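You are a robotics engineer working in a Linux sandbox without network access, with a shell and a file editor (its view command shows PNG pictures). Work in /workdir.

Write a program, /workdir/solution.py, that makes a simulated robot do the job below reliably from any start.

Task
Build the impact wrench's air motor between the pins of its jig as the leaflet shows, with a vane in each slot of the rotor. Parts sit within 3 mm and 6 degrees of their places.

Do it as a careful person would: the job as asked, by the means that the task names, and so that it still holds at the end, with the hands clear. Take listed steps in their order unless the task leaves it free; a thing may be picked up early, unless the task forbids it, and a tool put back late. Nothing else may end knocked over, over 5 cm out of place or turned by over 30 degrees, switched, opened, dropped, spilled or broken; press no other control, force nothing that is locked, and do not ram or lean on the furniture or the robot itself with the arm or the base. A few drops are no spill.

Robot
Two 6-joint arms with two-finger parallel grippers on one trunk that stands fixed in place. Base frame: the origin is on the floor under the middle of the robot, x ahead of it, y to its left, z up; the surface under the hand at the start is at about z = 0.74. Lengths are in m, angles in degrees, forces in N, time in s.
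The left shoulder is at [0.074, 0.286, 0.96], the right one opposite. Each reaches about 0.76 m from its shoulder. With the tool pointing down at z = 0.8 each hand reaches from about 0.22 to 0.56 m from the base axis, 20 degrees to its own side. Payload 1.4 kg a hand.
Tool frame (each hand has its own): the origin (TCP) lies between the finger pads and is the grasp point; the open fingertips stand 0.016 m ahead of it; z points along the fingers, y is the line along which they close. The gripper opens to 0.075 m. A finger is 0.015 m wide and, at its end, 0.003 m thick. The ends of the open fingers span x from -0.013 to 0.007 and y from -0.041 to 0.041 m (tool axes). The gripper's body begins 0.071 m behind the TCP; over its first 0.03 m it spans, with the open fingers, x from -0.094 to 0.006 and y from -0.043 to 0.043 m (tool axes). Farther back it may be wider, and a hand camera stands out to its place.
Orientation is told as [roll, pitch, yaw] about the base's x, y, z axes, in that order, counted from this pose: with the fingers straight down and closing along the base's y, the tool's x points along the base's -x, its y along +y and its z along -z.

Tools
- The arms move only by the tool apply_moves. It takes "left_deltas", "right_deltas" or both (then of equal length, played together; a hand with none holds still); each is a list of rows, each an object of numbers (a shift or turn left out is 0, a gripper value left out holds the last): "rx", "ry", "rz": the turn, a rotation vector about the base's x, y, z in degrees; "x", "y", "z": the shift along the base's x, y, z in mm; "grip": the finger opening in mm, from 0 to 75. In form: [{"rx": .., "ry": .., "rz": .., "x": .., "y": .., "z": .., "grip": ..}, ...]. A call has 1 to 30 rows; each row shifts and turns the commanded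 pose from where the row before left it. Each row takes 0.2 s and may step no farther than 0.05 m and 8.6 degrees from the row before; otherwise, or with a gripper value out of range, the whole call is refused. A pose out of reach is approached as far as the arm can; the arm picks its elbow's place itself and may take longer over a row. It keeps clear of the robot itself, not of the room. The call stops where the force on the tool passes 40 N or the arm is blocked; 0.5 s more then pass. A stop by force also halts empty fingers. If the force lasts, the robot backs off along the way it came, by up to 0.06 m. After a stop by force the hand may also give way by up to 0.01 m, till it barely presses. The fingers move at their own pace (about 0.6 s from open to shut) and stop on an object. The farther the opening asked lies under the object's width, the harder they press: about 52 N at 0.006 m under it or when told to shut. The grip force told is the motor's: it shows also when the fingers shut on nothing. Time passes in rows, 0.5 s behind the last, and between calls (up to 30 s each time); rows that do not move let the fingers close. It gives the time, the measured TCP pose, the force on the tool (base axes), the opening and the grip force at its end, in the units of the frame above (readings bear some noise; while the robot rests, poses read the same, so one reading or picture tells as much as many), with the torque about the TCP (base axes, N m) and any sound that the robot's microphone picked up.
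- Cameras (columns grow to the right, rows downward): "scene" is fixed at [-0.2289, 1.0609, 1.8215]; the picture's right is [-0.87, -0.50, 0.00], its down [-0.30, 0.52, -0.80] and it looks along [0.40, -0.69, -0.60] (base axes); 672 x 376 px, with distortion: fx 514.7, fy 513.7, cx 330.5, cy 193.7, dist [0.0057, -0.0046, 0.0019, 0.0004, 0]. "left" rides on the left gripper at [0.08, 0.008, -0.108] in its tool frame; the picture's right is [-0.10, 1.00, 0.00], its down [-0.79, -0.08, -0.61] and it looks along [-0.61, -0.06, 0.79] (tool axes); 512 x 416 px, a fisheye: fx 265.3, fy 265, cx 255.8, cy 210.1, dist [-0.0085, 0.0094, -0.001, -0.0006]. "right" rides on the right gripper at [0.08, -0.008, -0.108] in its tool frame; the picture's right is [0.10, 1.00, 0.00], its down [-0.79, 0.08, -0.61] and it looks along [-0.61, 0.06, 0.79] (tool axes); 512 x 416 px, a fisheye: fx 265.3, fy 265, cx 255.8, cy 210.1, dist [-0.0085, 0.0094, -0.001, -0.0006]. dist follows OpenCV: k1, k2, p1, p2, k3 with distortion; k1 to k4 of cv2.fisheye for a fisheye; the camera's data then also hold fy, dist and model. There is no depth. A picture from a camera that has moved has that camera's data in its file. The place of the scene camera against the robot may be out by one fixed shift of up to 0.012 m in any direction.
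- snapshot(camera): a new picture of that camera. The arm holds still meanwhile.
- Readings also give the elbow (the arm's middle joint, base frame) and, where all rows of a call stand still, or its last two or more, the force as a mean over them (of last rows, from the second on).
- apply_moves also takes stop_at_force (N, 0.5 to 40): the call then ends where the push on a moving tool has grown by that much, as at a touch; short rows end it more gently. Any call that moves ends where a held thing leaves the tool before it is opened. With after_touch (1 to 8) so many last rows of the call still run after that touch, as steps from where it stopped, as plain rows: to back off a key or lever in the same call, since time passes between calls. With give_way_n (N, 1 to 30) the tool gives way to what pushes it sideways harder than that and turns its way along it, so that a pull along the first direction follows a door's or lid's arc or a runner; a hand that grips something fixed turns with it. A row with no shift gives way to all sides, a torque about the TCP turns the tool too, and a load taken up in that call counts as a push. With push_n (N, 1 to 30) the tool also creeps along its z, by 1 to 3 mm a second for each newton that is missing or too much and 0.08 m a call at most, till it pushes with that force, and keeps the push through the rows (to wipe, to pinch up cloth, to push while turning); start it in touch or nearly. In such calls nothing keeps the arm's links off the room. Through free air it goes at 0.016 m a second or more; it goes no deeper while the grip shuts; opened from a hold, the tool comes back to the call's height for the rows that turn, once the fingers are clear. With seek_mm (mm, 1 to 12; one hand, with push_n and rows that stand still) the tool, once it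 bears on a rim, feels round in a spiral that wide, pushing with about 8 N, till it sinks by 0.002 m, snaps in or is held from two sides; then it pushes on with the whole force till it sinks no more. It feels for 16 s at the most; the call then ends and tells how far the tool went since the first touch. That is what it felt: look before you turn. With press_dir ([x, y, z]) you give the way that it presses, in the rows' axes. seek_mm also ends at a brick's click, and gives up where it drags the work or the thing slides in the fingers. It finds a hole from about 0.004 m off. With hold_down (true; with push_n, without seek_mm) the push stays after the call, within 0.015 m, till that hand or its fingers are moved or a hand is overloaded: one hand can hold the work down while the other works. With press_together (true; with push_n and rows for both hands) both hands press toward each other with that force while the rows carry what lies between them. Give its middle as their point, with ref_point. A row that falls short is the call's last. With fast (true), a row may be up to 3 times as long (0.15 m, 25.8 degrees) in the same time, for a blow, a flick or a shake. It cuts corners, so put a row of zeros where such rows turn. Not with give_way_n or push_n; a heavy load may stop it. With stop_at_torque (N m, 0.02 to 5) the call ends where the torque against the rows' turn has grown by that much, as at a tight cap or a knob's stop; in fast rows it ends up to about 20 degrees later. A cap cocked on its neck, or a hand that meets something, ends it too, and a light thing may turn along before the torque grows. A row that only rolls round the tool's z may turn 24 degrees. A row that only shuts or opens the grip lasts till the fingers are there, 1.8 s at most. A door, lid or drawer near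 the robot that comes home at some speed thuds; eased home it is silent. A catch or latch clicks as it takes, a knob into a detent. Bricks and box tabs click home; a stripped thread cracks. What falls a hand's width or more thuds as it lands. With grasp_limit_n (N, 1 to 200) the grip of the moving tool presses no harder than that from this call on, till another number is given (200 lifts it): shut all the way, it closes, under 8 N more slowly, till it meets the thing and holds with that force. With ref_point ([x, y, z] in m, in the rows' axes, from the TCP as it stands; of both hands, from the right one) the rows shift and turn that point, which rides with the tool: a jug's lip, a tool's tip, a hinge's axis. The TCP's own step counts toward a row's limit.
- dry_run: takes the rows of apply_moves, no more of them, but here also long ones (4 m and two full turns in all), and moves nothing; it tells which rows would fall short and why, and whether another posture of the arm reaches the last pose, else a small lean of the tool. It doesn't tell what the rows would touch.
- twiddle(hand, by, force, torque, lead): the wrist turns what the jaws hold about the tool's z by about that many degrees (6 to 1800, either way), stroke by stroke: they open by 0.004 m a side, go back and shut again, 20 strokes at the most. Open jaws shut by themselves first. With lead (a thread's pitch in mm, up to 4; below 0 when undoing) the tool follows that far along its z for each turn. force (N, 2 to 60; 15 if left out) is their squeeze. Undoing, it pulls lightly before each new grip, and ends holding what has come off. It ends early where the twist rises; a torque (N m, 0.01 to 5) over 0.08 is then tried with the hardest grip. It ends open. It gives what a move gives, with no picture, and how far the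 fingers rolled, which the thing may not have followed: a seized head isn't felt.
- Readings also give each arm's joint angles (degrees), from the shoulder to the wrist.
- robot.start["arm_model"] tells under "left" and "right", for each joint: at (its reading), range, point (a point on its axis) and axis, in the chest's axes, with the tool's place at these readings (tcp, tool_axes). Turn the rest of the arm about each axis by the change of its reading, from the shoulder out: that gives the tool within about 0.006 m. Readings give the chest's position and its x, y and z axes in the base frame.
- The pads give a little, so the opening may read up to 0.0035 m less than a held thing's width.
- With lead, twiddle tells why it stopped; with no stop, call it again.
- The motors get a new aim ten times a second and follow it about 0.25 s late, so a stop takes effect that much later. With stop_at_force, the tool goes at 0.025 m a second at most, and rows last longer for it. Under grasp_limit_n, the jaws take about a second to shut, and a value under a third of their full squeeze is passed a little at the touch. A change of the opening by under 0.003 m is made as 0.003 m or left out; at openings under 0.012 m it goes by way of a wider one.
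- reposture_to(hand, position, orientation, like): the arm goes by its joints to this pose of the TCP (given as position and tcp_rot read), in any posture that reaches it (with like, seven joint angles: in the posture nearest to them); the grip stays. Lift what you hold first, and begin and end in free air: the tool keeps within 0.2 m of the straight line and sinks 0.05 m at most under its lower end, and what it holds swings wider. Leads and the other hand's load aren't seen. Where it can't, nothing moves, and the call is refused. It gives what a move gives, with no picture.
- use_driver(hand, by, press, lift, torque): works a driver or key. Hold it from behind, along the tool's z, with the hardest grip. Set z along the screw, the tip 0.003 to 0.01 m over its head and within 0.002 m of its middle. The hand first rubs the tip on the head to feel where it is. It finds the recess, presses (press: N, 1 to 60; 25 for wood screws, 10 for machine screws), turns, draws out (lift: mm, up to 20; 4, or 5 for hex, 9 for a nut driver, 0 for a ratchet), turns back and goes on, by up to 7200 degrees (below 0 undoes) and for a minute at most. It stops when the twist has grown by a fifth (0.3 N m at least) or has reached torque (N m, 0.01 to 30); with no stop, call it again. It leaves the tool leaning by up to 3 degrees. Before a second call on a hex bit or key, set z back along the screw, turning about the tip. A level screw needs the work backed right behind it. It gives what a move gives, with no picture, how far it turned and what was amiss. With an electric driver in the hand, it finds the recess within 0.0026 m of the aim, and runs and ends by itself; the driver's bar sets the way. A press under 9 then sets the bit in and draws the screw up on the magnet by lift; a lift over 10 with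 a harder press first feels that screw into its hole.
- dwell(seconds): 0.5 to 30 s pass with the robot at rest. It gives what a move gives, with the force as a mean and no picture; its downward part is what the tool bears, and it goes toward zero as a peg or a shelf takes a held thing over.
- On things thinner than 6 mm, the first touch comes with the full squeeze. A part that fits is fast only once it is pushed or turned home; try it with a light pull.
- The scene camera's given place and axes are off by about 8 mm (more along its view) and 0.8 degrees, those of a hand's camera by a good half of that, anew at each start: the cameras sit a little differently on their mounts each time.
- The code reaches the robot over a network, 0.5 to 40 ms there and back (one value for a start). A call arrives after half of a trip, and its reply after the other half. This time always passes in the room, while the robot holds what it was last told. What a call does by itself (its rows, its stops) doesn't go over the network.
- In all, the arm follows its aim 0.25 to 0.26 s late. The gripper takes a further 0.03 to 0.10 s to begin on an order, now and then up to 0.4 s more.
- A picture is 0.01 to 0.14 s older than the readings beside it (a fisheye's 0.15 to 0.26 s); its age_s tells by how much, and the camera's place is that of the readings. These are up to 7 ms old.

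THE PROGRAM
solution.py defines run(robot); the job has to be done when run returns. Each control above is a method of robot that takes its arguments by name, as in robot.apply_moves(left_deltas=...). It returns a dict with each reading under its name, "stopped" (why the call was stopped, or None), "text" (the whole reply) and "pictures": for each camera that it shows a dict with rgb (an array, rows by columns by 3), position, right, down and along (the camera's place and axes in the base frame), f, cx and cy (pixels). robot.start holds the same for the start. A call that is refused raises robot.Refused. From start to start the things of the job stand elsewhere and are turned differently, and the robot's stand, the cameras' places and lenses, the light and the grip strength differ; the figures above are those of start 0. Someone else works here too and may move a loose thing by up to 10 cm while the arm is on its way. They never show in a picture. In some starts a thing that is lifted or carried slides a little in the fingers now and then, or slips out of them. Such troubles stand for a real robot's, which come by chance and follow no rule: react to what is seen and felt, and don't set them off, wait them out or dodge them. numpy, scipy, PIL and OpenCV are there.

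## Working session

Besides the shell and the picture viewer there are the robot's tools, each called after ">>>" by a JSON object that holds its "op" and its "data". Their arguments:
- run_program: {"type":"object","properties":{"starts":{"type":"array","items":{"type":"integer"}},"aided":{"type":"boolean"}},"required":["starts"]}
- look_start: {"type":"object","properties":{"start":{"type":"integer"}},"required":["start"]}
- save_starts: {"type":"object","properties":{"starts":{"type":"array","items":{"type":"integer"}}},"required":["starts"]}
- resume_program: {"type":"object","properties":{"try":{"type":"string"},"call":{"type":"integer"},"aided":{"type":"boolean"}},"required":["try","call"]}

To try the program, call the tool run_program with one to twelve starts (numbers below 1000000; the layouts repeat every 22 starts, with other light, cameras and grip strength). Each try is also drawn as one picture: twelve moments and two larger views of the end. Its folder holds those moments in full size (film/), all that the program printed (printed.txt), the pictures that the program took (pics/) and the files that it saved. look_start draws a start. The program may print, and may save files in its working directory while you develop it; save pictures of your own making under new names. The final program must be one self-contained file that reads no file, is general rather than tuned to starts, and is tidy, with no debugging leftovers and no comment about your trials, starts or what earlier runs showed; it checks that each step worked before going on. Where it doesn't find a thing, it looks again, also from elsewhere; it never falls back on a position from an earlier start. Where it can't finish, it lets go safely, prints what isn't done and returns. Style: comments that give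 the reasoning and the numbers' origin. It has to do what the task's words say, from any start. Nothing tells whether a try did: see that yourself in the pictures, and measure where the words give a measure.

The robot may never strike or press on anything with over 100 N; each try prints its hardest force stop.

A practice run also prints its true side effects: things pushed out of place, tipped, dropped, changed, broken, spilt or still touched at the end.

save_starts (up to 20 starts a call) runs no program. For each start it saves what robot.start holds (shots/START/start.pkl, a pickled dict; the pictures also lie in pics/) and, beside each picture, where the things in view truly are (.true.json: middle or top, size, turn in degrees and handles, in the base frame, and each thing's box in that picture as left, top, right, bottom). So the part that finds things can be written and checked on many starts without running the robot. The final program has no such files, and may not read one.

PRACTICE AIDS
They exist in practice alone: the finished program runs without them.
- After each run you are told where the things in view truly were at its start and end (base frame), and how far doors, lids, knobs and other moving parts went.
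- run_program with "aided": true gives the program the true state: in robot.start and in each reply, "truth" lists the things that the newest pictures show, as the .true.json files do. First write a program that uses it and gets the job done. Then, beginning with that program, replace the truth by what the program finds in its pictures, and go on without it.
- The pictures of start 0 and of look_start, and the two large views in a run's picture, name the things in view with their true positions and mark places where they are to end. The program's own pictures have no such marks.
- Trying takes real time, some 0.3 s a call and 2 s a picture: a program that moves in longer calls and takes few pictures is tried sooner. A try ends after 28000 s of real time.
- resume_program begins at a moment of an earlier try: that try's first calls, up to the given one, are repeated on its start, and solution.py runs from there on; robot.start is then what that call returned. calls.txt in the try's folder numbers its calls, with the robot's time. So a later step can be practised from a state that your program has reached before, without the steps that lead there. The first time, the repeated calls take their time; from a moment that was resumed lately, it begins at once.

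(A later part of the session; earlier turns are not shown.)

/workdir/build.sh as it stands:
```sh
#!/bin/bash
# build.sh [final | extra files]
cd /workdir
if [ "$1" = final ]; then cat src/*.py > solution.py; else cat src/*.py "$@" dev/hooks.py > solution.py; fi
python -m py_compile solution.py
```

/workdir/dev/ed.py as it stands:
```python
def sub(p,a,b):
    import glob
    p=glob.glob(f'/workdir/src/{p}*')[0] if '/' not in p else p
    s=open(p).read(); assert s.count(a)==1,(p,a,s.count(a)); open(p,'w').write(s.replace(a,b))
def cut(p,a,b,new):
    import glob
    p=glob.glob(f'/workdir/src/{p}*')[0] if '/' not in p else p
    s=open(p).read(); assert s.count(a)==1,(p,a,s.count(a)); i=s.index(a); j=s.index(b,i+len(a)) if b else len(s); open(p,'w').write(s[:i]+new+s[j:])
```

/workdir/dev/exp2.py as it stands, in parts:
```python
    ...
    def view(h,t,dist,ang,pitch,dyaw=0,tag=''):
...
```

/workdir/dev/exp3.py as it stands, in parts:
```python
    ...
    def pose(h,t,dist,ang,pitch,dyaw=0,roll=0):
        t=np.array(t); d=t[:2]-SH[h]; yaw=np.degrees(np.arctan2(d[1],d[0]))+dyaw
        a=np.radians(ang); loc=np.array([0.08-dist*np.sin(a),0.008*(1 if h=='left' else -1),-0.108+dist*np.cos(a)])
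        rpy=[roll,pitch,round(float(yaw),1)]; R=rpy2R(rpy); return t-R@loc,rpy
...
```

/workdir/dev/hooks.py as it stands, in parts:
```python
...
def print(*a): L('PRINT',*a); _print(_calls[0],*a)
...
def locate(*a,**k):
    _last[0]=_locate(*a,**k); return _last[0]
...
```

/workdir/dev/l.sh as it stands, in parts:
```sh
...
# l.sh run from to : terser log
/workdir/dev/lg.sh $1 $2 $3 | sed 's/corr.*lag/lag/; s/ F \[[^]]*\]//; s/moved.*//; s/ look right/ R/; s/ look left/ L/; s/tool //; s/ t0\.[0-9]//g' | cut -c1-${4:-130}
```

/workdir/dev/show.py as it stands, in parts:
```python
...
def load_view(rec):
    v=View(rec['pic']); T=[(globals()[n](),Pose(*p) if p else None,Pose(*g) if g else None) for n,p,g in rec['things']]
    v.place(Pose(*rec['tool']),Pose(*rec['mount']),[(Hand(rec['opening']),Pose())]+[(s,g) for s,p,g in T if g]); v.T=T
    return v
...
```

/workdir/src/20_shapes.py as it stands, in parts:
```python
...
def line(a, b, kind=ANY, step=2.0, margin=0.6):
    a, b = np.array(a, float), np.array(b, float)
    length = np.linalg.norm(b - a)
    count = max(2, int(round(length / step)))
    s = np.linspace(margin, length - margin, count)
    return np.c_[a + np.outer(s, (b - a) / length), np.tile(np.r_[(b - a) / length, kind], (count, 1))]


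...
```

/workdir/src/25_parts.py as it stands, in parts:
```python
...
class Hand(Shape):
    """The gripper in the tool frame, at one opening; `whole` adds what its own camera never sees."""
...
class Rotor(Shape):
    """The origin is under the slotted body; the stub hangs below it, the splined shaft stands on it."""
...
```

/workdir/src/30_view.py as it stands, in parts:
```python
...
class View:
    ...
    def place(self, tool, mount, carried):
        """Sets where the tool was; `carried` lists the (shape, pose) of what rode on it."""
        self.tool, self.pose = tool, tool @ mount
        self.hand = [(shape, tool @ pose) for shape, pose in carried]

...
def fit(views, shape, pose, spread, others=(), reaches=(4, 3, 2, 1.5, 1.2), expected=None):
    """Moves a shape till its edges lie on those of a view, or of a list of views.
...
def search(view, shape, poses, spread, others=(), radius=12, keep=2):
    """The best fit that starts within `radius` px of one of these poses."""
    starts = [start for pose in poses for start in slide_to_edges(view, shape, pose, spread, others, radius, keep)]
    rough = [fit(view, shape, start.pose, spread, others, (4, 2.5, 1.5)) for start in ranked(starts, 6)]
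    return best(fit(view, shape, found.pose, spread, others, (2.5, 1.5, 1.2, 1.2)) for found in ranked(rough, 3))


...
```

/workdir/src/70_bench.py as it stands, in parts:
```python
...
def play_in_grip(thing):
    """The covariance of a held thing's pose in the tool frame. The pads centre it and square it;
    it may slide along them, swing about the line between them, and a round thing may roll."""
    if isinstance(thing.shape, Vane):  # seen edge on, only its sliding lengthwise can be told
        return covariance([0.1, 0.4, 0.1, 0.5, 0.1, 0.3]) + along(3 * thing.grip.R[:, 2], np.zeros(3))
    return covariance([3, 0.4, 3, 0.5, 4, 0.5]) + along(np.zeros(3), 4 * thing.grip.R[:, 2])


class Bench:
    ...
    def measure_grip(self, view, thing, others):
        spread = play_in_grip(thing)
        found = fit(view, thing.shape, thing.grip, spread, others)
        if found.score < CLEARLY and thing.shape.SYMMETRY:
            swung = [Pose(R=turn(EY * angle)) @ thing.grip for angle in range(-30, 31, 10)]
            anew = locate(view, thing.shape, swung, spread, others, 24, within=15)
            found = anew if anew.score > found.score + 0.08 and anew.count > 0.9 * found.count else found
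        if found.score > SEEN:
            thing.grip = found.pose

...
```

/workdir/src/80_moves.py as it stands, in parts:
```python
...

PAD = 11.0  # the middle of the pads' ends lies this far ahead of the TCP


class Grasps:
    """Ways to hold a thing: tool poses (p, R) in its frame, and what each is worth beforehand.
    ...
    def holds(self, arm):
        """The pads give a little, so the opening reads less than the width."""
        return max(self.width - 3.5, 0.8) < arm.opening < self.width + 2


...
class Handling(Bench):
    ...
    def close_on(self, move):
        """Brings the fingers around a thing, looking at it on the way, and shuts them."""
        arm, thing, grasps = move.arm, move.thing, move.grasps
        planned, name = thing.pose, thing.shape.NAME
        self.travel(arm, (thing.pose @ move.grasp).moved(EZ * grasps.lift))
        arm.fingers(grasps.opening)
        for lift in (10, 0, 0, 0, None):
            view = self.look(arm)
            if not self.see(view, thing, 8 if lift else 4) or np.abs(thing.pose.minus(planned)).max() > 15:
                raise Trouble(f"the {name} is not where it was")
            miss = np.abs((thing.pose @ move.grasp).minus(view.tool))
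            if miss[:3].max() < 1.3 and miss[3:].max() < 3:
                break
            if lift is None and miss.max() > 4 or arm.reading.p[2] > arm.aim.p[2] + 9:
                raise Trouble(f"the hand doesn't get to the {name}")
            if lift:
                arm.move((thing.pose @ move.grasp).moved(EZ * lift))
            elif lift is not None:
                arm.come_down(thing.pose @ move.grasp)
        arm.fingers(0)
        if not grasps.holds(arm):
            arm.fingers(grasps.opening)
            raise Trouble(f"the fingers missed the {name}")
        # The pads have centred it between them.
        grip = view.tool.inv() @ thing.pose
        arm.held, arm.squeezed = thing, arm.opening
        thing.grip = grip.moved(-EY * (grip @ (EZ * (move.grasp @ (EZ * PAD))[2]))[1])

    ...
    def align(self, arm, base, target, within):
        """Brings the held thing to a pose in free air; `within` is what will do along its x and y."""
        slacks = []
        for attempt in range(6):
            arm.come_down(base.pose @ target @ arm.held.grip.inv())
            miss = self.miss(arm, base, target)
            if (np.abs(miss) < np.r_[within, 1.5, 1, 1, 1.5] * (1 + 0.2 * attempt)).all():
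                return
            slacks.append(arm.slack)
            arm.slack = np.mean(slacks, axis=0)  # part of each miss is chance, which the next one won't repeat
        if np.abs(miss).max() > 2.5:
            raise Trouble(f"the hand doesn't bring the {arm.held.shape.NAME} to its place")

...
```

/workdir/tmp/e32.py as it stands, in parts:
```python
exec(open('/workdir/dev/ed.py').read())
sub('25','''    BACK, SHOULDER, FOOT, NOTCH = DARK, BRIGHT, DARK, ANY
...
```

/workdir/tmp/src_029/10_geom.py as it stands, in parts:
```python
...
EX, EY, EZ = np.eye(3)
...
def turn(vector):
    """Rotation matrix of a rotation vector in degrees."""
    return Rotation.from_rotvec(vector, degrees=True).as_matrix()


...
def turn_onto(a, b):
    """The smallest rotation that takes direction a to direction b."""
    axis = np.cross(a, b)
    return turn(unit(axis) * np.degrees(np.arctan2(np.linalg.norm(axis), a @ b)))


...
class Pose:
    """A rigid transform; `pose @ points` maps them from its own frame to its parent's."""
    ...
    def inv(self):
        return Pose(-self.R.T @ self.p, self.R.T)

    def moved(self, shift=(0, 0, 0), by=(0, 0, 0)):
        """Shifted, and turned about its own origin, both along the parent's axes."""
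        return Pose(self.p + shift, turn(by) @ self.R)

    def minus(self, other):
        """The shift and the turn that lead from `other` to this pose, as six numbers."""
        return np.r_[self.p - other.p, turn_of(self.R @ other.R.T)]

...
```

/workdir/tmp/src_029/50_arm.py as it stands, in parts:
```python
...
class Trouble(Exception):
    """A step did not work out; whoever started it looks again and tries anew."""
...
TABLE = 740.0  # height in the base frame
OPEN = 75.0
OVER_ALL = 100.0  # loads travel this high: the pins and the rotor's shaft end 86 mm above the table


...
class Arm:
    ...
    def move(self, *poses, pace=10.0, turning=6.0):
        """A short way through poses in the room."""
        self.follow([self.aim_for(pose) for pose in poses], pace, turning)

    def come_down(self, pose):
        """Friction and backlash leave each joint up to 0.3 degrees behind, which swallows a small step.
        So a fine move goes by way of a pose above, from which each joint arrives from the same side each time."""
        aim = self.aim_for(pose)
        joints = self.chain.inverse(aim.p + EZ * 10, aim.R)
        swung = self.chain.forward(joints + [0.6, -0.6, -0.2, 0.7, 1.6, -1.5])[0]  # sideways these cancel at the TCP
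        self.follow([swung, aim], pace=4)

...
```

```bash
cd /workdir && grep -n -i -E "rotor|trouble" runs/033_start258/log.txt | head -60 | cut -c1-200
```

```text
7:[26] find rotor True [ -41.7 -171.6   19.6] y-34.9 t1.3 cpu 20
13:[31] << TROUBLE close_on the black end plate is not where it was
24:[64] find rotor True [ -41.7 -169.8   18.7] y25.4 t1.2 cpu 38
96:[140] STEP ['rotor'] 8 
97:[140] plan rotor left merit 58 pick yaw -65 lean 30 set yaw -90 lean 30 goal [ 0.  0. 28.] y0.0 t0.0 4.1s
100:[144]   see rotor True 0.69/258 [ -40.8 -174.    15.3] y25.5 t1.4 moved [ 0.9 -4.2 -3.3 -1.5  0.8  0.1]
102:[147]   see rotor True 0.65/261 [ -39.3 -171.9   15.8] y24.8 t1.4 moved [ 1.6  2.1  0.5  0.1 -0.2 -0.7]
104:[150]   see rotor True 0.66/255 [ -41.  -174.7   15.6] y24.2 t1.5 moved [-1.8 -2.8 -0.2 -0.1  0.1 -0.6]
106:[153]   see rotor True 0.66/256 [ -40.7 -174.8   15.6] y24.1 t1.7 moved [ 0.3 -0.1 -0.  -0.3  0.1 -0.2]
129:[176] << TROUBLE align the hand doesn't bring the rotor to its place
130:[176] << TROUBLE enter the hand doesn't bring the rotor to its place
153:[197] << TROUBLE align the hand doesn't bring the rotor to its place
154:[197] << TROUBLE enter the hand doesn't bring the rotor to its place
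177:[218] << TROUBLE align the hand doesn't bring the rotor to its place
178:[218] << TROUBLE enter the hand doesn't bring the rotor to its place
179:[218] PRINT the hand doesn't bring the rotor to its place; looking again
180:[218] STEP ['rotor'] 8 doubt
186:[229]   see_seated rotor False 0.23/181 [ 1.5  3.2 28.2] y51.2 t0.0 moved 
188:[232]   see_seated rotor False 0.29/72 [ 0.5  1.4 28.1] y24.1 t0.0 moved 
196:[274] STEP ['rotor'] 8 doubt
202:[308]   fallen rotor [302, 305, 308] spot [  34. -186.    0.] 0.47 [  25.5 -162.    14.9] y11.8 t88.3 head -69 11s
203:[308] find rotor True [  25.5 -162.    14.9] y11.8 t88.3 cpu 110
204:[308] STEP ['rotor'] 8 
205:[308] plan rotor none 0.0s
206:[308] plan rotor right merit 97 pick yaw -69 lean 7 set yaw 81 lean 5 goal [-143.2  -63.7   18. ] y161.8 t90.0 2.8s
209:[312]   see rotor True 0.57/223 [  26.  -160.1   13.9] y4.7 t88.3 moved [ 0.5  1.9 -1.  -2.9  7.5  0.7]
212:[315]   see rotor False 0.29/222 [  21.2 -166.8   16.9] y7.1 t88.3 moved 
213:[315] << TROUBLE close_on the rotor is not where it was
214:[315] PRINT the rotor is not where it was; looking again
215:[315] STEP ['rotor'] 8 doubt
217:[322]   see_seated rotor False 0.26/200 [ 3.   2.2 28.4] y29.4 t0.0 moved 
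219:[325]   see_seated rotor False 0.30/79 [ 3.6  0.9 28.2] y4.7 t0.0 moved 
225:[361]   fallen rotor [355, 358, 361] spot [  36. -190.    0.] 0.48 [  25.2 -161.1   15.6] y15.9 t89.8 head -69 11s
226:[361] find rotor True [  25.2 -161.1   15.6] y15.9 t89.8 cpu 147
227:[361] STEP ['rotor'] 8 
228:[361] plan rotor none 0.0s
229:[361] plan rotor right merit 96 pick yaw -69 lean 15 set yaw 81 lean 15 goal [-143.1  -63.8   17.9] y165.9 t90.0 2.8s
232:[365]   see rotor True 0.61/221 [  26.4 -160.    15.3] y16.5 t89.8 moved [ 1.2  1.1 -0.3  0.2 -0.5  0.2]
234:[368]   see rotor True 0.57/213 [  26.  -160.    15.1] y17.2 t89.8 moved [-0.5 -0.1 -0.1  0.1 -0.2  0.4]
236:[371]   see rotor True 0.63/211 [  26.4 -161.5   16.9] y16.5 t89.9 moved [ 0.4 -1.5  1.8  0.1  0.  -0.7]
238:[374]   see rotor True 0.61/211 [  26.1 -161.6   16.8] y16.4 t89.8 moved [-0.3 -0.1 -0.1 -0.2  0.4  0.4]
240:[377]   see rotor True 0.60/208 [  26.3 -161.4   16.7] y16.8 t89.8 moved [ 0.2  0.3 -0.2  0.3 -0.8 -0.4]
246:[387]   see rotor True 0.66/219 [-144.7  -65.    16.9] y167.3 t90.0 moved [-1.6 -1.2 -1.   0.2  1.5 -0. ]
247:[387] plan rotor left merit 50 pick yaw 81 lean -40 set yaw -26 lean 50 goal [ 0.  0. 28.] y60.0 t0.0 0.2s
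250:[392]   see rotor True 0.48/179 [-142.2  -65.7   17.1] y165.4 t90.1 moved [ 2.5 -0.7  0.3 -0.5 -2.6  0.7]
252:[395]   see rotor True 0.44/206 [-142.6  -65.6   17.1] y166.0 t90.1 moved [-0.4  0.  -0.   0.1  0.6  0.1]
254:[398]   see rotor True 0.44/209 [-143.1  -65.4   17. ] y166.5 t90.0 moved [-0.6  0.2 -0.1  0.2  0.8 -0.3]
308:[447]   see_seated rotor True 0.63/173 [-0.5  0.6 27.8] y59.9 t0.0 moved [-0.5  0.6 -0.2 -0.  -0.  -0.1]
311:[447] plan rotor left merit 90 pick yaw -50 lean 15 set yaw -80 lean 15 goal [-0.5  0.6 27.8] y30.0 t0.0 1.3s
314:[452]   see_seated rotor True 0.62/144 [-0.6  1.2 27.9] y60.3 t0.0 moved [-0.1  0.6  0.1  0.   0.   0.4]
316:[455]   see_seated rotor True 0.52/145 [-0.7  0.7 27.9] y59.0 t0.0 moved [-0.1 -0.5 -0.  -0.  -0.  -1.3]
318:[458]   see_seated rotor True 0.50/159 [-0.9  0.3 27.9] y59.1 t0.0 moved [-0.2 -0.4  0.   0.  -0.   0.1]
321:[464]   see_seated rotor True 0.59/153 [ 0.1  0.9 28.1] y31.7 t0.1 moved [ 0.6  0.3  0.3 -0.   0.   1.7]
340:[488]   see_seated rotor True 0.54/156 [-0.7  0.6 28. ] y29.7 t0.0 moved [-0.8 -0.3 -0.   0.1 -0.  -2. ]
344:[491]   see_seated rotor True 0.57/168 [-0.5  0.9 28.1] y29.7 t0.0 moved [ 0.2  0.2  0.  -0.   0.  -0. ]
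348:[494]   see_seated rotor True 0.53/160 [-0.6  0.7 28. ] y29.6 t0.0 moved [-0.1 -0.2 -0.   0.  -0.  -0. ]
352:[497]   see_seated rotor True 0.53/172 [-0.8  0.7 28. ] y29.8 t0.0 moved [-0.2 -0.  -0.1 -0.  -0.   0.2]
356:[500]   see_seated rotor True 0.53/157 [-0.5  0.8 27.9] y29.5 t0.0 moved [ 0.3  0.1 -0.  -0.  -0.  -0.3]
362:[503]   see_seated rotor True 0.51/158 [-0.4  0.7 28. ] y29.8 t0.0 moved [ 0.2 -0.   0.1  0.  -0.   0.3]
367:[507]   see_seated rotor True 0.59/161 [-0.7  0.9 28. ] y29.8 t0.0 moved [-0.3  0.1 -0.1  0.   0.  -0.1]
```

```bash
cd /workdir && sed -n 96,180p runs/033_start258/log.txt | cut -c1-210 | sed 's/corr.*lag/lag/'
```

```text
[140] STEP ['rotor'] 8 
[140] plan rotor left merit 58 pick yaw -65 lean 30 set yaw -90 lean 30 goal [ 0.  0. 28.] y0.0 t0.0 4.1s
[140] >> close_on
[144] look left - tool [ -45.6 -164.9  111.1] lag [-0.2  0.1  0.9] open 34.3 F [-0.9  0.7  0.3] 
[144]   see rotor True 0.69/258 [ -40.8 -174.    15.3] y25.5 t1.4 moved [ 0.9 -4.2 -3.3 -1.5  0.8  0.1]
[147] look left - tool [ -43.5 -166.9   87.6] lag [-0.1  0.8  1.8] open 34.3 F [0.  0.1 1. ] 
[147]   see rotor True 0.65/261 [ -39.3 -171.9   15.8] y24.8 t1.4 moved [ 1.6  2.1  0.5  0.1 -0.2 -0.7]
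[150] look left - tool [ -42.7 -166.1   76. ] lag [-0.6  0.2  0.7] open 34.3 F [-1.5  2.   0.7] 
[150]   see rotor True 0.66/255 [ -41.  -174.7   15.6] y24.2 t1.5 moved [-1.8 -2.8 -0.2 -0.1  0.1 -0.6]
[153] look left - tool [ -43.1 -168.4   77.3] lag [ 0.1 -0.1  1. ] open 34.3 F [-2.8  2.5  0.5] 
[153]   see rotor True 0.66/256 [ -40.7 -174.8   15.6] y24.1 t1.7 moved [ 0.3 -0.1 -0.  -0.3  0.1 -0.2]
[158]   grip 0.59/219 [ 3.7 -0.1 -3.5 -0.8  8.1 -1.9]
[158] look left A tool [  1.3   5.  140.6] lag [-1.3  0.8 -1.6] open 11.9 F [ 2.9 -1.7  1.5] held [ 1.9  5.6 79.9] y2.3 t8.8
[158] >> enter [ 3.  0. 68.] y0.0 t0.0
[158] >> align [ 3.  0. 71.] y0.0 t0.0
[161]   grip 0.23/220 [0. 0. 0. 0. 0. 0.]
[161] look left A tool [  0.    2.5 135.9] lag [-3.6 -3.9  2.8] open 11.9 F [ 2.1 -1.5  2.2] held [-0.9 -7.6 76.1] y-0.1 t1.6
[161]   miss [-3.9 -7.6  5.1 -1.4  0.9 -0.1]
[164]   grip 0.26/219 [0. 0. 0. 0. 0. 0.]
[164] look left A tool [  4.3   5.7 134.3] lag [-2.6 -6.6  5.1] open 11.9 F [-3.1 -0.9  2.5] held [ 4.2 -3.7 74.3] y-0.4 t0.8
[164]   miss [ 1.2 -3.7  3.3 -0.8  0.  -0.4]
[167]   grip 0.18/221 [0. 0. 0. 0. 0. 0.]
[167] look left A tool [  6.1   5.5 134.5] lag [-0.8 -8.2  7. ] open 11.9 F [-3.1 -1.4  2.8] held [ 6.3 -4.4 74.6] y-0.4 t1.3
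[167]   miss [ 3.3 -4.4  3.6 -1.3 -0.3 -0.4]
[170]   grip 0.21/218 [0. 0. 0. 0. 0. 0.]
[170] look left A tool [  8.    7.7 134. ] lag [ 2.2 -7.7  7.3] open 11.9 F [-2.8 -0.6  4.7] held [ 8.5 -1.7 74.1] y-0.1 t0.9
[170]   miss [ 5.5 -1.7  3.1 -0.7 -0.5 -0.1]
[173]   grip 0.24/218 [0. 0. 0. 0. 0. 0.]
[173] look left A tool [  7.3   7.2 133.5] lag [ 2.4 -8.6  7.8] open 11.9 F [ 3.5 -3.2  5.2] held [ 8.2 -2.2 73.6] y-0.1 t1.1
[173]   miss [ 5.2 -2.2  2.6 -0.7 -0.9 -0.1]
[176]   grip 0.28/218 [0. 0. 0. 0. 0. 0.]
[176] look left A tool [  6.4   6.  132.8] lag [ 3.  -9.6  7.7] open 11.9 F [ 3.7 -3.2  5.3] held [ 7.5 -3.7 72.9] y-0.0 t1.5
[176]   miss [ 4.5 -3.7  1.9 -1.  -1.1 -0. ]
[176] << TROUBLE align the hand doesn't bring the rotor to its place
[176] << TROUBLE enter the hand doesn't bring the rotor to its place
[179]   grip 0.27/219 [0. 0. 0. 0. 0. 0.]
[179] look left A tool [  0.5  11.6 139.1] lag [-2.2  2.4 -1.3] open 11.9 F [-0.2 -0.5 -1.6] held [ 0.7  4.4 78.9] y0.3 t1.3
[179] >> enter [ 3.  0. 68.] y0.0 t0.0
[179] >> align [ 3.  0. 71.] y0.0 t0.0
[182]   grip 0.28/218 [0. 0. 0. 0. 0. 0.]
[182] look left A tool [  4.7   5.2 133.6] lag [-0.  -0.3  0.9] open 11.9 F [ 1.7 -1.2  1.2] held [ 5.3 -4.4 73.7] y0.2 t1.1
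[182]   miss [ 2.3 -4.4  2.7 -0.9 -0.5  0.2]
[185]   grip 0.26/219 [0. 0. 0. 0. 0. 0.]
[185] look left A tool [ -0.1   5.  134.2] lag [-2.5 -2.2  3.5] open 11.9 F [ 0.6 -1.2  4.6] held [-0.7 -4.5 74.3] y-0.1 t1.1
[185]   miss [-3.7 -4.5  3.3 -0.8  0.6 -0.1]
[188]   grip 0.20/216 [0. 0. 0. 0. 0. 0.]
[188] look left A tool [  0.1   4.6 134.6] lag [-3.1 -4.6  5.2] open 9.5 F [-3.7  0.1  3.9] held [-0.5 -5.3 74.8] y-0.2 t1.4
[188]   miss [-3.5 -5.3  3.8 -1.2  0.6 -0.2]
[191]   grip 0.19/216 [0. 0. 0. 0. 0. 0.]
[191] look left A tool [  1.6   5.  134.9] lag [-2.7 -5.1  6.2] open 9.5 F [-1.4  0.   6.4] held [ 1.6 -5.  75.1] y-0.4 t1.3
[191]   miss [-1.4 -5.   4.1 -1.3  0.  -0.4]
[194]   grip 0.18/216 [0. 0. 0. 0. 0. 0.]
[194] look left A tool [  2.1   4.8 133.9] lag [-2.8 -6.   6.2] open 9.5 F [-0.5 -1.2  5.9] held [ 1.6 -4.7 74.1] y-0.1 t1.0
[194]   miss [-1.4 -4.7  3.1 -0.9  0.5 -0.1]
[197]   grip 0.19/216 [0. 0. 0. 0. 0. 0.]
[197] look left A tool [  1.9   3.9 133.2] lag [-3.  -7.2  6. ] open 9.5 F [ 1.6 -2.3  6.6] held [ 1.5 -6.1 73.3] y-0.2 t1.3
[197]   miss [-1.5 -6.1  2.3 -1.3  0.4 -0.2]
[197] << TROUBLE align the hand doesn't bring the rotor to its place
[197] << TROUBLE enter the hand doesn't bring the rotor to its place
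[200]   grip 0.15/216 [0. 0. 0. 0. 0. 0.]
[200] look left A tool [  0.8   9.6 141.2] lag [-1.9  0.9  0.4] open 9.5 F [ 2.7 -1.4  3.2] held [ 0.7  1.8 81.1] y0.1 t0.8
[200] >> enter [ 3.  0. 68.] y0.0 t0.0
[200] >> align [ 3.  0. 71.] y0.0 t0.0
[203]   grip 0.17/215 [0. 0. 0. 0. 0. 0.]
[203] look left A tool [  1.4   3.7 133.1] lag [-1.9 -2.1  2.7] open 9.5 F [ 0.9 -0.3  0.8] held [ 1.9 -6.1 73.2] y0.1 t1.2
[203]   miss [-1.1 -6.1  2.2 -1.1 -0.4  0.1]
[206]   grip 0.15/208 [0. 0. 0. 0. 0. 0.]
[206] look left A tool [  7.5  17.8 129.9] lag [1.  3.3 0.8] open 9.5 F [2.4 1.1 3.7] held [ 8.3 10.7 69.7] y1.0 t1.6
[206]   miss [ 5.3 10.7 -1.3  1.5 -0.7  1. ]
[209]   grip 0.16/206 [0. 0. 0. 0. 0. 0.]
[209] look left A tool [  7.   11.7 130.4] lag [3.  2.4 1.3] open 9.5 F [ 4.4 -0.1  2.2] held [ 7.9  3.8 70.3] y0.2 t1.1
[209]   miss [ 4.9  3.8 -0.7  0.8 -0.9  0.2]
[212]   grip 0.14/208 [0. 0. 0. 0. 0. 0.]
[212] look left A tool [  6.9  14.8 130.2] lag [3.4 5.9 0.6] open 9.5 F [2.3 2.6 2.5] held [ 7.6  7.5 70. ] y0.5 t1.4
[212]   miss [ 4.6  7.5 -1.   1.3 -0.6  0.5]
[215]   grip 0.15/204 [0. 0. 0. 0. 0. 0.]
[215] look left A tool [  7.1  13.6 130.3] lag [4.4 6.1 0.3] open 9.5 F [2.7 2.2 2.7] held [ 7.9  6.2 70.1] y0.1 t1.4
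[215]   miss [ 4.9  6.2 -0.9  1.1 -0.8  0.1]
[218]   grip 0.17/214 [0. 0. 0. 0. 0. 0.]
[218] look left A tool [ -1.2  11.2 135.4] lag [-1.7  5.4  4.6] open 9.5 F [1.1 3.  9. ] held [-2.1  2.8 75.4] y0.5 t1.0
[218]   miss [-5.1  2.8  4.4  0.2  1.   0.5]
[218] << TROUBLE align the hand doesn't bring the rotor to its place
[218] << TROUBLE enter the hand doesn't bring the rotor to its place
[218] PRINT the hand doesn't bring the rotor to its place; looking again
[218] STEP ['rotor'] 8 doubt
```

```bash
cd /workdir && cat > tmp/s1.py <<'E'
import glob,re,numpy as np
np.set_printoptions(precision=1,suppress=True)
res={};op={}
for f in sorted(glob.glob('runs/02[68]_*/log.txt')+glob.glob('runs/033_*/log.txt')):
    st=None;mode=None
    for l in open(f):
        m=re.search(r"STEP \['([^']*)'",l)
        if m: st=m.group(1)
        if '>>' in l: mode=l.split('>> ')[1].split()[0]
        m=re.search(r'lag \[([^\]]*)\] open (\S+).*held',l)
        if m and mode=='align':
            v=np.array(m.group(1).split(),float); res.setdefault(st,[]).append((np.linalg.norm(v),f[5:17],l.split()[0],v)); op.setdefault(st,{}).setdefault(f[5:17],set()).add(m.group(2))
for k,v in res.items():
    a=np.array([x[0] for x in v]); print(k,len(a),np.percentile(a,[50,90,99,100]))
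    for x in sorted(v,key=lambda x:-x[0])[:40]:
        if x[0]>3.3 and '258' not in x[1]: print('   ',x[1:])
print(op['rotor'])
E
python tmp/s1.py
```

```text
black end plate 77 [4.1 4.9 5.6 6. ]
    ('028_start227', '[60]', array([-4.5,  3. , -2.7]))
    ('033_start254', '[52]', array([-3.6,  3.2, -2.7]))
    ('028_start230', '[48]', array([-3.5,  3.4, -2.3]))
    ('028_start238', '[117]', array([-3. ,  3.2, -2.4]))
    ('028_start227', '[57]', array([-3.6,  2.4, -2.5]))
    ('033_start251', '[54]', array([-4.1,  2.1, -1.9]))
    ('026_start209', '[51]', array([-3. ,  2.8, -2.8]))
    ('026_start200', '[89]', array([-3.9,  2.2, -2.1]))
    ('033_start253', '[45]', array([-3.5,  2.3, -2.6]))
    ('028_start234', '[55]', array([-3.5,  2.3, -2.4]))
    ('026_start205', '[108]', array([-2.5,  2.9, -2.9]))
    ('033_start254', '[49]', array([-3.6,  2.4, -2. ]))
    ('028_start226', '[45]', array([-3.7,  2.2, -2. ]))
    ('026_start212', '[61]', array([-2.6,  3. , -2.5]))
    ('026_start202', '[48]', array([-3.5,  2.1, -2.2]))
    ('033_start251', '[57]', array([-4. ,  1.5, -1.8]))
    ('026_start211', '[49]', array([-0.1,  0.4, -4.6]))
    ('028_start238', '[114]', array([-3.1,  3.2, -1.1]))
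    ('026_start206', '[47]', array([-3.3,  2.4, -2.1]))
    ('026_start202', '[45]', array([-2.9,  2.6, -2.4]))
    ('033_start256', '[61]', array([-3.5,  2.2, -1.8]))
    ('028_start227', '[63]', array([-3.8,  2.1, -1.2]))
    ('026_start212', '[64]', array([-2.7,  2.9, -2.1]))
    ('028_start226', '[48]', array([-3.7,  2.1, -1.2]))
    ('026_start209', '[48]', array([-3.2,  2.3, -2. ]))
    ('033_start257', '[45]', array([-3.5,  1.8, -2. ]))
    ('026_start198', '[48]', array([-3.5,  2. , -1.7]))
    ('028_start229', '[48]', array([-2.9,  2.1, -2.5]))
    ('033_start251', '[48]', array([-3.5,  1.2, -2.3]))
    ('033_start251', '[51]', array([-2.8,  2.7, -1.9]))
    ('026_start211', '[55]', array([ 1.6,  0.1, -4. ]))
    ('033_start256', '[58]', array([-3.3,  2.2, -1.4]))
    ('026_start198', '[45]', array([-2.7,  2.5, -2. ]))
    ('026_start210', '[60]', array([-2.7,  2.5, -2. ]))
    ('026_start208', '[48]', array([-2.9,  2.6, -1.4]))
    ('026_start211', '[52]', array([ 0.9,  0.5, -4. ]))
    ('028_start229', '[51]', array([-3.1,  2.4, -1.3]))
    ('026_start206', '[44]', array([-3.6,  1.5, -1.1]))
cylinder 72 [2.8 4.8 5.5 5.6]
    ('028_start230', '[151]', array([-2.5,  3.5, -3.6]))
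    ('026_start208', '[108]', array([-2.8,  3.2, -3.5]))
    ('028_start230', '[154]', array([-2.4,  3. , -3.8]))
    ('033_start257', '[74]', array([-2.9, -0.5, -4.4]))
    ('026_start212', '[98]', array([-3.5,  0. , -3.9]))
    ('026_start202', '[86]', array([-1.7,  2.9, -3.9]))
    ('026_start212', '[95]', array([-3.4, -0.5, -3.6]))
    ('026_start202', '[83]', array([-1.8,  2.9, -3.4]))
    ('026_start210', '[94]', array([-1.6,  2.6, -3.6]))
    ('033_start252', '[102]', array([-2.5,  2.3, -3.2]))
    ('033_start252', '[99]', array([-3.2,  2.4, -2.2]))
    ('028_start226', '[103]', array([ 0.2,  2.6, -3.7]))
    ('033_start254', '[86]', array([-2.2,  2.6, -2.7]))
    ('033_start254', '[83]', array([-0.7,  1.4, -4. ]))
    ('026_start208', '[105]', array([-2.6,  2.5, -2.3]))
    ('026_start198', '[76]', array([-2.1,  2.1, -2.6]))
    ('033_start257', '[77]', array([-2.5, -0.2, -3. ]))
    ('028_start238', '[145]', array([-2.2,  2.1, -2.3]))
    ('028_start238', '[151]', array([-2.4,  2.4, -1.2]))
    ('028_start229', '[83]', array([-2.6,  1.4, -2. ]))
    ('026_start210', '[88]', array([-1.7,  1.5, -2.7]))
    ('033_start251', '[89]', array([-1.6,  2.5, -1.9]))
    ('028_start237', '[88]', array([-1.2,  1.1, -3. ]))
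    ('026_start206', '[84]', array([-1.9, -0.4, -2.7]))
    ('026_start203', '[78]', array([-1.4, -1.1, -2.8]))
rotor 156 [ 3.   5.8 11.3 12.7]
    ('028_start229', '[145]', array([-3.7, -2.8, -4.7]))
    ('026_start200', '[157]', array([-4.9,  2.6, -1.9]))
    ('026_start200', '[160]', array([-4.9,  1.3, -2.9]))
    ('033_start253', '[152]', array([-4. , -2.9, -3. ]))
    ('026_start200', '[169]', array([-4.5,  2.3, -2.8]))
    ('028_start229', '[142]', array([-3.9, -2.7, -3. ]))
    ('028_start229', '[121]', array([-3.5, -1.7, -3.6]))
    ('026_start200', '[175]', array([-4.3,  1.8, -2.3]))
    ('033_start253', '[149]', array([-3.4, -3.4, -1.8]))
    ('033_start251', '[155]', array([-3.2, -2.8, -2.8]))
    ('028_start229', '[133]', array([-2.9, -2.5, -3.3]))
    ('026_start210', '[126]', array([-2.9, -2.4, -3.3]))
    ('033_start253', '[161]', array([-3.1, -3.1, -2.4]))
    ('026_start200', '[172]', array([-3. ,  2.9, -2.7]))
    ('033_start251', '[158]', array([-3.4, -3.3, -1.5]))
    ('026_start198', '[114]', array([-2.9, -2. , -3.5]))
    ('028_start229', '[124]', array([-3.2, -2.3, -3. ]))
    ('026_start198', '[123]', array([-4. , -1.8, -2.1]))
    ('026_start198', '[111]', array([-3.4, -2.7, -2.1]))
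    ('033_start253', '[167]', array([-3.7, -2.3, -1.8]))
    ('026_start209', '[117]', array([-3.3, -2.7, -2. ]))
    ('033_start251', '[139]', array([-4.1, -1.3, -1.8]))
    ('033_start251', '[127]', array([-3.2, -2.3, -2.4]))
    ('033_start251', '[136]', array([-3.5, -2.8, -0.8]))
    ('028_start229', '[136]', array([-3.3, -2.1, -2.3]))
    ('026_start209', '[129]', array([-3.3, -2.5, -1.8]))
vane 517 [1.3 2.4 4.  5.2]
    ('026_start205', '[435]', array([-2.5,  2.2,  4. ]))
    ('026_start211', '[585]', array([ 2.6,  1. , -3.7]))
    ('026_start211', '[454]', array([ 3.6,  0.8, -2. ]))
    ('026_start211', '[588]', array([ 3.7,  0.5, -1.9]))
    ('026_start211', '[445]', array([ 3.3,  1.7, -1.9]))
    ('026_start211', '[448]', array([ 3.9,  0.1, -0.9]))
    ('026_start205', '[621]', array([-1.5,  2.3,  2.9]))
    ('026_start211', '[387]', array([ 3.7,  0.8, -1. ]))
    ('026_start211', '[451]', array([ 3.8,  0.2, -0.9]))
    ('026_start205', '[506]', array([-1. ,  2. ,  3.2]))
    ('026_start211', '[515]', array([ 3.2,  1.1, -1.9]))
    ('026_start211', '[378]', array([ 3.5,  0.7, -1.4]))
    ('026_start205', '[365]', array([-2.5,  1.1,  2.6]))
    ('026_start211', '[381]', array([ 3.3,  1.6, -0.4]))
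    ('026_start205', '[500]', array([-1.7,  1. ,  3.1]))
    ('026_start205', '[429]', array([-1.7,  1.7,  2.7]))
    ('026_start211', '[579]', array([ 2.9,  0.5, -2.1]))
    ('026_start211', '[521]', array([ 3.2,  0.9, -1.3]))
    ('026_start205', '[362]', array([-1.4,  0.3,  3.2]))
    ('026_start212', '[363]', array([ 1. , -3.1,  1.1]))
    ('026_start205', '[359]', array([-2.1,  2.2,  1.4]))
    ('026_start211', '[512]', array([ 2.9,  1.4, -0.9]))
    ('026_start211', '[582]', array([3.3, 0.2, 0.4]))
bronze end plate 70 [2.7 4.4 5.8 5.8]
    ('028_start234', '[599]', array([-4. ,  2.1, -3.7]))
    ('028_start234', '[605]', array([-4. ,  2.4, -3.5]))
    ('028_start226', '[551]', array([-4.1,  1.9, -3.6]))
    ('028_start238', '[617]', array([-2.9,  2. , -4. ]))
    ('028_start238', '[611]', array([-3.4,  1.7, -2.7]))
    ('033_start257', '[482]', array([-2.4,  1.2, -3.7]))
    ('028_start226', '[554]', array([-3.5,  1.8, -2.2]))
    ('026_start205', '[665]', array([-3.1,  2.5, -1.9]))
    ('028_start234', '[602]', array([-2.5,  3. , -2. ]))
    ('026_start204', '[616]', array([-4. ,  1.2,  0.1]))
    ('033_start251', '[630]', array([-2.9,  1.1, -2.7]))
    ('028_start238', '[608]', array([-2.8,  1.9, -2. ]))
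    ('028_start226', '[557]', array([-3.1,  1.6, -1.8]))
    ('033_start254', '[523]', array([-1.7,  1.2, -3.1]))
    ('026_start204', '[613]', array([-3.4,  1.2, -0.2]))
    ('026_start209', '[527]', array([-2.9,  1.7, -1.3]))
    ('026_start203', '[520]', array([-1.6,  2. , -2.3]))
    ('033_start253', '[598]', array([-2.5,  1.4, -1.9]))
    ('028_start238', '[605]', array([-2.3,  1.4, -2.1]))
    ('033_start251', '[627]', array([-2.4,  1.9, -1.5]))
    ('026_start209', '[524]', array([-2.8,  1.7, -0.9]))
{'026_start198': {'9.4'}, '026_start200': {'9.1'}, '026_start202': {'9.0'}, '026_start203': {'9.5'}, '026_start204': {'9.4'}, '026_start205': {'9.3'}, '026_start206': {'9.2'}, '026_start208': {'9.0'}, '026_start209': {'9.0'}, '026_start210': {'9.2'}, '026_start211': {'9.0'}, '026_start212': {'9.1', '9.0', '9.4'}, '028_start226': {'9.4'}, '028_start227': {'9.1'}, '028_start229': {'9.0'}, '028_start233': {'9.0', '8.8'}, '028_start234': {'9.1'}, '028_start237': {'9.2'}, '028_start238': {'9.5'}, '033_start251': {'9.4'}, '033_start252': {'9.6'}, '033_start253': {'9.2'}, '033_start254': {'9.2'}, '033_start256': {'9.1'}, '033_start257': {'9.0'}, '033_start258': {'9.5', '11.9'}}
```

```bash
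cd /workdir && sed -n 150,162p runs/033_start258/calls.txt | cut -c1-220; python dev/show.py 033_start258 3 500 153,158,161 - nomarks
```

```text
150 246.4 s snapshot
151 249.2 s apply_moves
152 250.2 s dwell
153 250.2 s snapshot
154 251.3 s apply_moves
155 253.3 s apply_moves
156 256.7 s apply_moves
157 257.7 s dwell
158 257.7 s snapshot
159 260.5 s apply_moves
160 261.5 s dwell
161 261.5 s snapshot
162 264.4 s apply_moves
```

View /workdir/tmp/a.png

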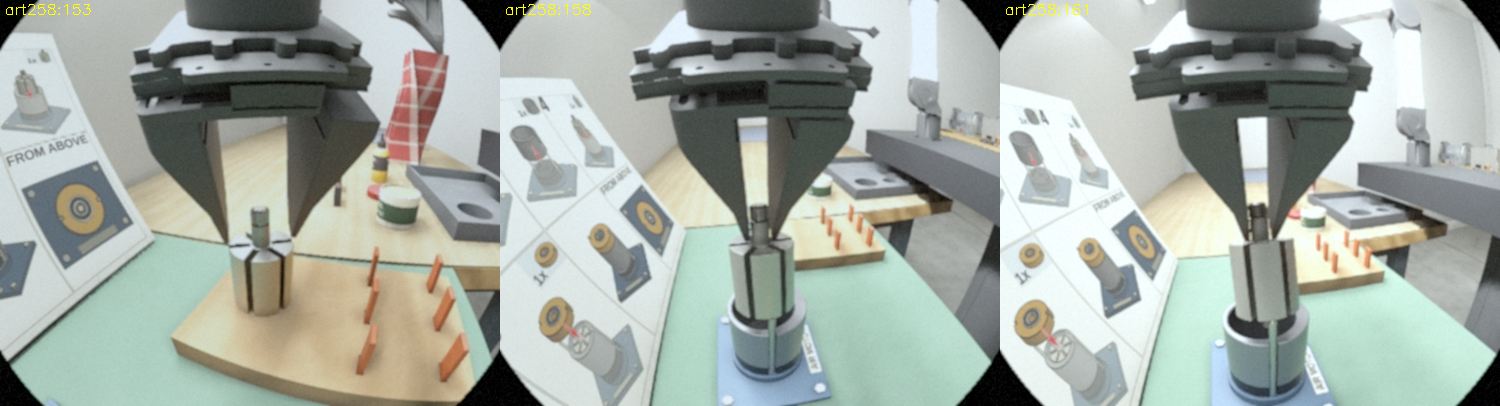

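```bash
cd /workdir && cat >> tmp/s1.py <<'E'
print()
for k,v in op.items():
    a=np.array([float(x) for s in v.values() for x in s]); print(k,len(a),np.sort(a)[:4],np.sort(a)[-6:])
E
python tmp/s1.py | tail -6; grep -h -E "open [0-9.]+ .*held.*t(8|9)[0-9]\." runs/0[23]*/log.txt | sed 's/.*open //' | cut -c1-5 | sort | uniq -c
```

```text
black end plate 28 [53.  53.1 53.1 53.1] [53.3 53.4 53.4 53.4 53.5 53.6]
cylinder 27 [53.1 53.2 53.2 53.3] [53.6 53.6 53.6 53.7 53.7 53.8]
rotor 30 [8.8 9.  9.  9. ] [ 9.4  9.5  9.5  9.5  9.6 11.9]
vane 44 [1.5 1.6 1.6 1.6] [2.1 2.1 2.1 2.2 2.2 2.3]
bronze end plate 23 [53.1 53.1 53.2 53.2] [53.4 53.4 53.4 53.4 53.4 53.5]
      2 35.3 
      1 35.4 
      6 35.5 
      3 35.6 
      3 35.7 
      2 9.4 F
```

```bash
cd /workdir && cat > tmp/e33.py <<'E'
exec(open('/workdir/dev/ed.py').read())
sub('80','''PAD = 11.0  # the middle of the pads' ends lies this far ahead of the TCP


''','')
sub('50','''OPEN = 75.0
''','''OPEN = 75.0
PAD = 11.0  # the middle of the pads' ends lies this far ahead of the TCP
''')
sub('70','''            swung = [Pose(R=turn(EY * angle)) @ thing.grip for angle in range(-30, 31, 10)]
            anew = locate(view, thing.shape, swung, spread, others, 24, within=15)
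            found = anew if anew.score > found.score + 0.08 and anew.count > 0.9 * found.count else found
''','''            swung = [Pose(EZ * PAD, turn(EY * angle)) @ Pose(-EZ * PAD) @ thing.grip for angle in range(-40, 41, 10)]
            anew = locate(view, thing.shape, swung, spread, others, 24, within=15)
            if anew.score * min(anew.count, found.count) > (found.score + 0.08) * found.count:
                found = anew
''')
sub('80','''return max(self.width - 3.5, 0.8) < arm.opening < self.width + 2''','''return max(self.width - 3.5, 0.8) < arm.opening < self.width + 1''')
sub('80','''            miss = np.abs((thing.pose @ move.grasp).minus(view.tool))
''','''            # To follow a fallen thing's turn about its axis would only tilt the fingers' line.
            level_R = turn_onto(planned.R[:, 2], thing.pose.R[:, 2]) @ planned.R
            target = Pose(thing.pose.p, level_R if planned.tilt > 10 else thing.pose.R) @ move.grasp
            miss = np.abs(target.minus(view.tool))
''')
sub('80','''                arm.move((thing.pose @ move.grasp).moved(EZ * lift))
            elif lift is not None:
                arm.come_down(thing.pose @ move.grasp)
''','''                arm.move(target.moved(EZ * lift))
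            elif lift is not None:
                arm.come_down(target)
''')
sub('80','''            miss = self.miss(arm, base, target)
            if (np.abs(miss)''','''            miss = self.miss(arm, base, target)
            if arm.reading.p[2] > arm.aim.p[2] + 5:  # in free air the tool comes to rest 4 mm above its aim at the most
                raise Trouble(f"the {arm.held.shape.NAME} bears on something")
            if (np.abs(miss)''')
E
python tmp/e33.py && ./build.sh && cat > tmp/g2.py <<'E'
__name__='x'
exec(open('/workdir/dev/show.py').read())
V=pickle.load(open('/workdir/runs/033_start258/views.pkl','rb'))
class T: pass
g=None
for n in (158,161,164,170,179,188,200,209,218):
    rec=V[n]; v=load_view(rec); tool=v.tool; t=T(); t.shape=Rotor(); t.grip=g0=g or [g for s,p,g in v.T if g][0]
    others=[(s,tool.inv()@p) for s,p,gg in v.T if p and not gg]; v.place(Pose(),Pose(*rec['mount']),[(Hand(rec['opening']),Pose())])
    Bench.measure_grip(None,v,t,others); g=t.grip
    f=fit(v,t.shape,t.grip,play_in_grip(t),others,(1.2,)); print(n,'%.2f/%d'%(f.score,f.count),g.minus(g0))
E
python tmp/g2.py
```

```text
158 0.63/211 [ 2.59  0.12 -3.1  -0.1   2.75 -0.23]
161 0.65/153 [ 8.6  -0.45 -9.74  0.44 20.76 -0.44]
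164 0.62/141 [ 1.06  0.06 -3.5  -0.51  2.62 -0.53]
170 0.59/150 [ 1.07 -0.14 -3.68  0.28  6.67 -0.02]
179 0.64/148 [ 0.31  0.21 -0.51  2.95 -0.49  1.05]
188 0.60/170 [  3.58   0.78 -10.01   1.72  14.05   2.18]
200 0.60/170 [-0.43  0.03 -2.21 -0.39  2.5   0.09]
209 0.61/167 [ 0.19  0.4  -4.08  1.08  4.18  0.56]
218 0.55/163 [-0.15 -0.07 -1.42  0.1   1.54  0.05]
```

```bash
cd /workdir && cp -r src tmp/src_034
```

```text
(no output)
```

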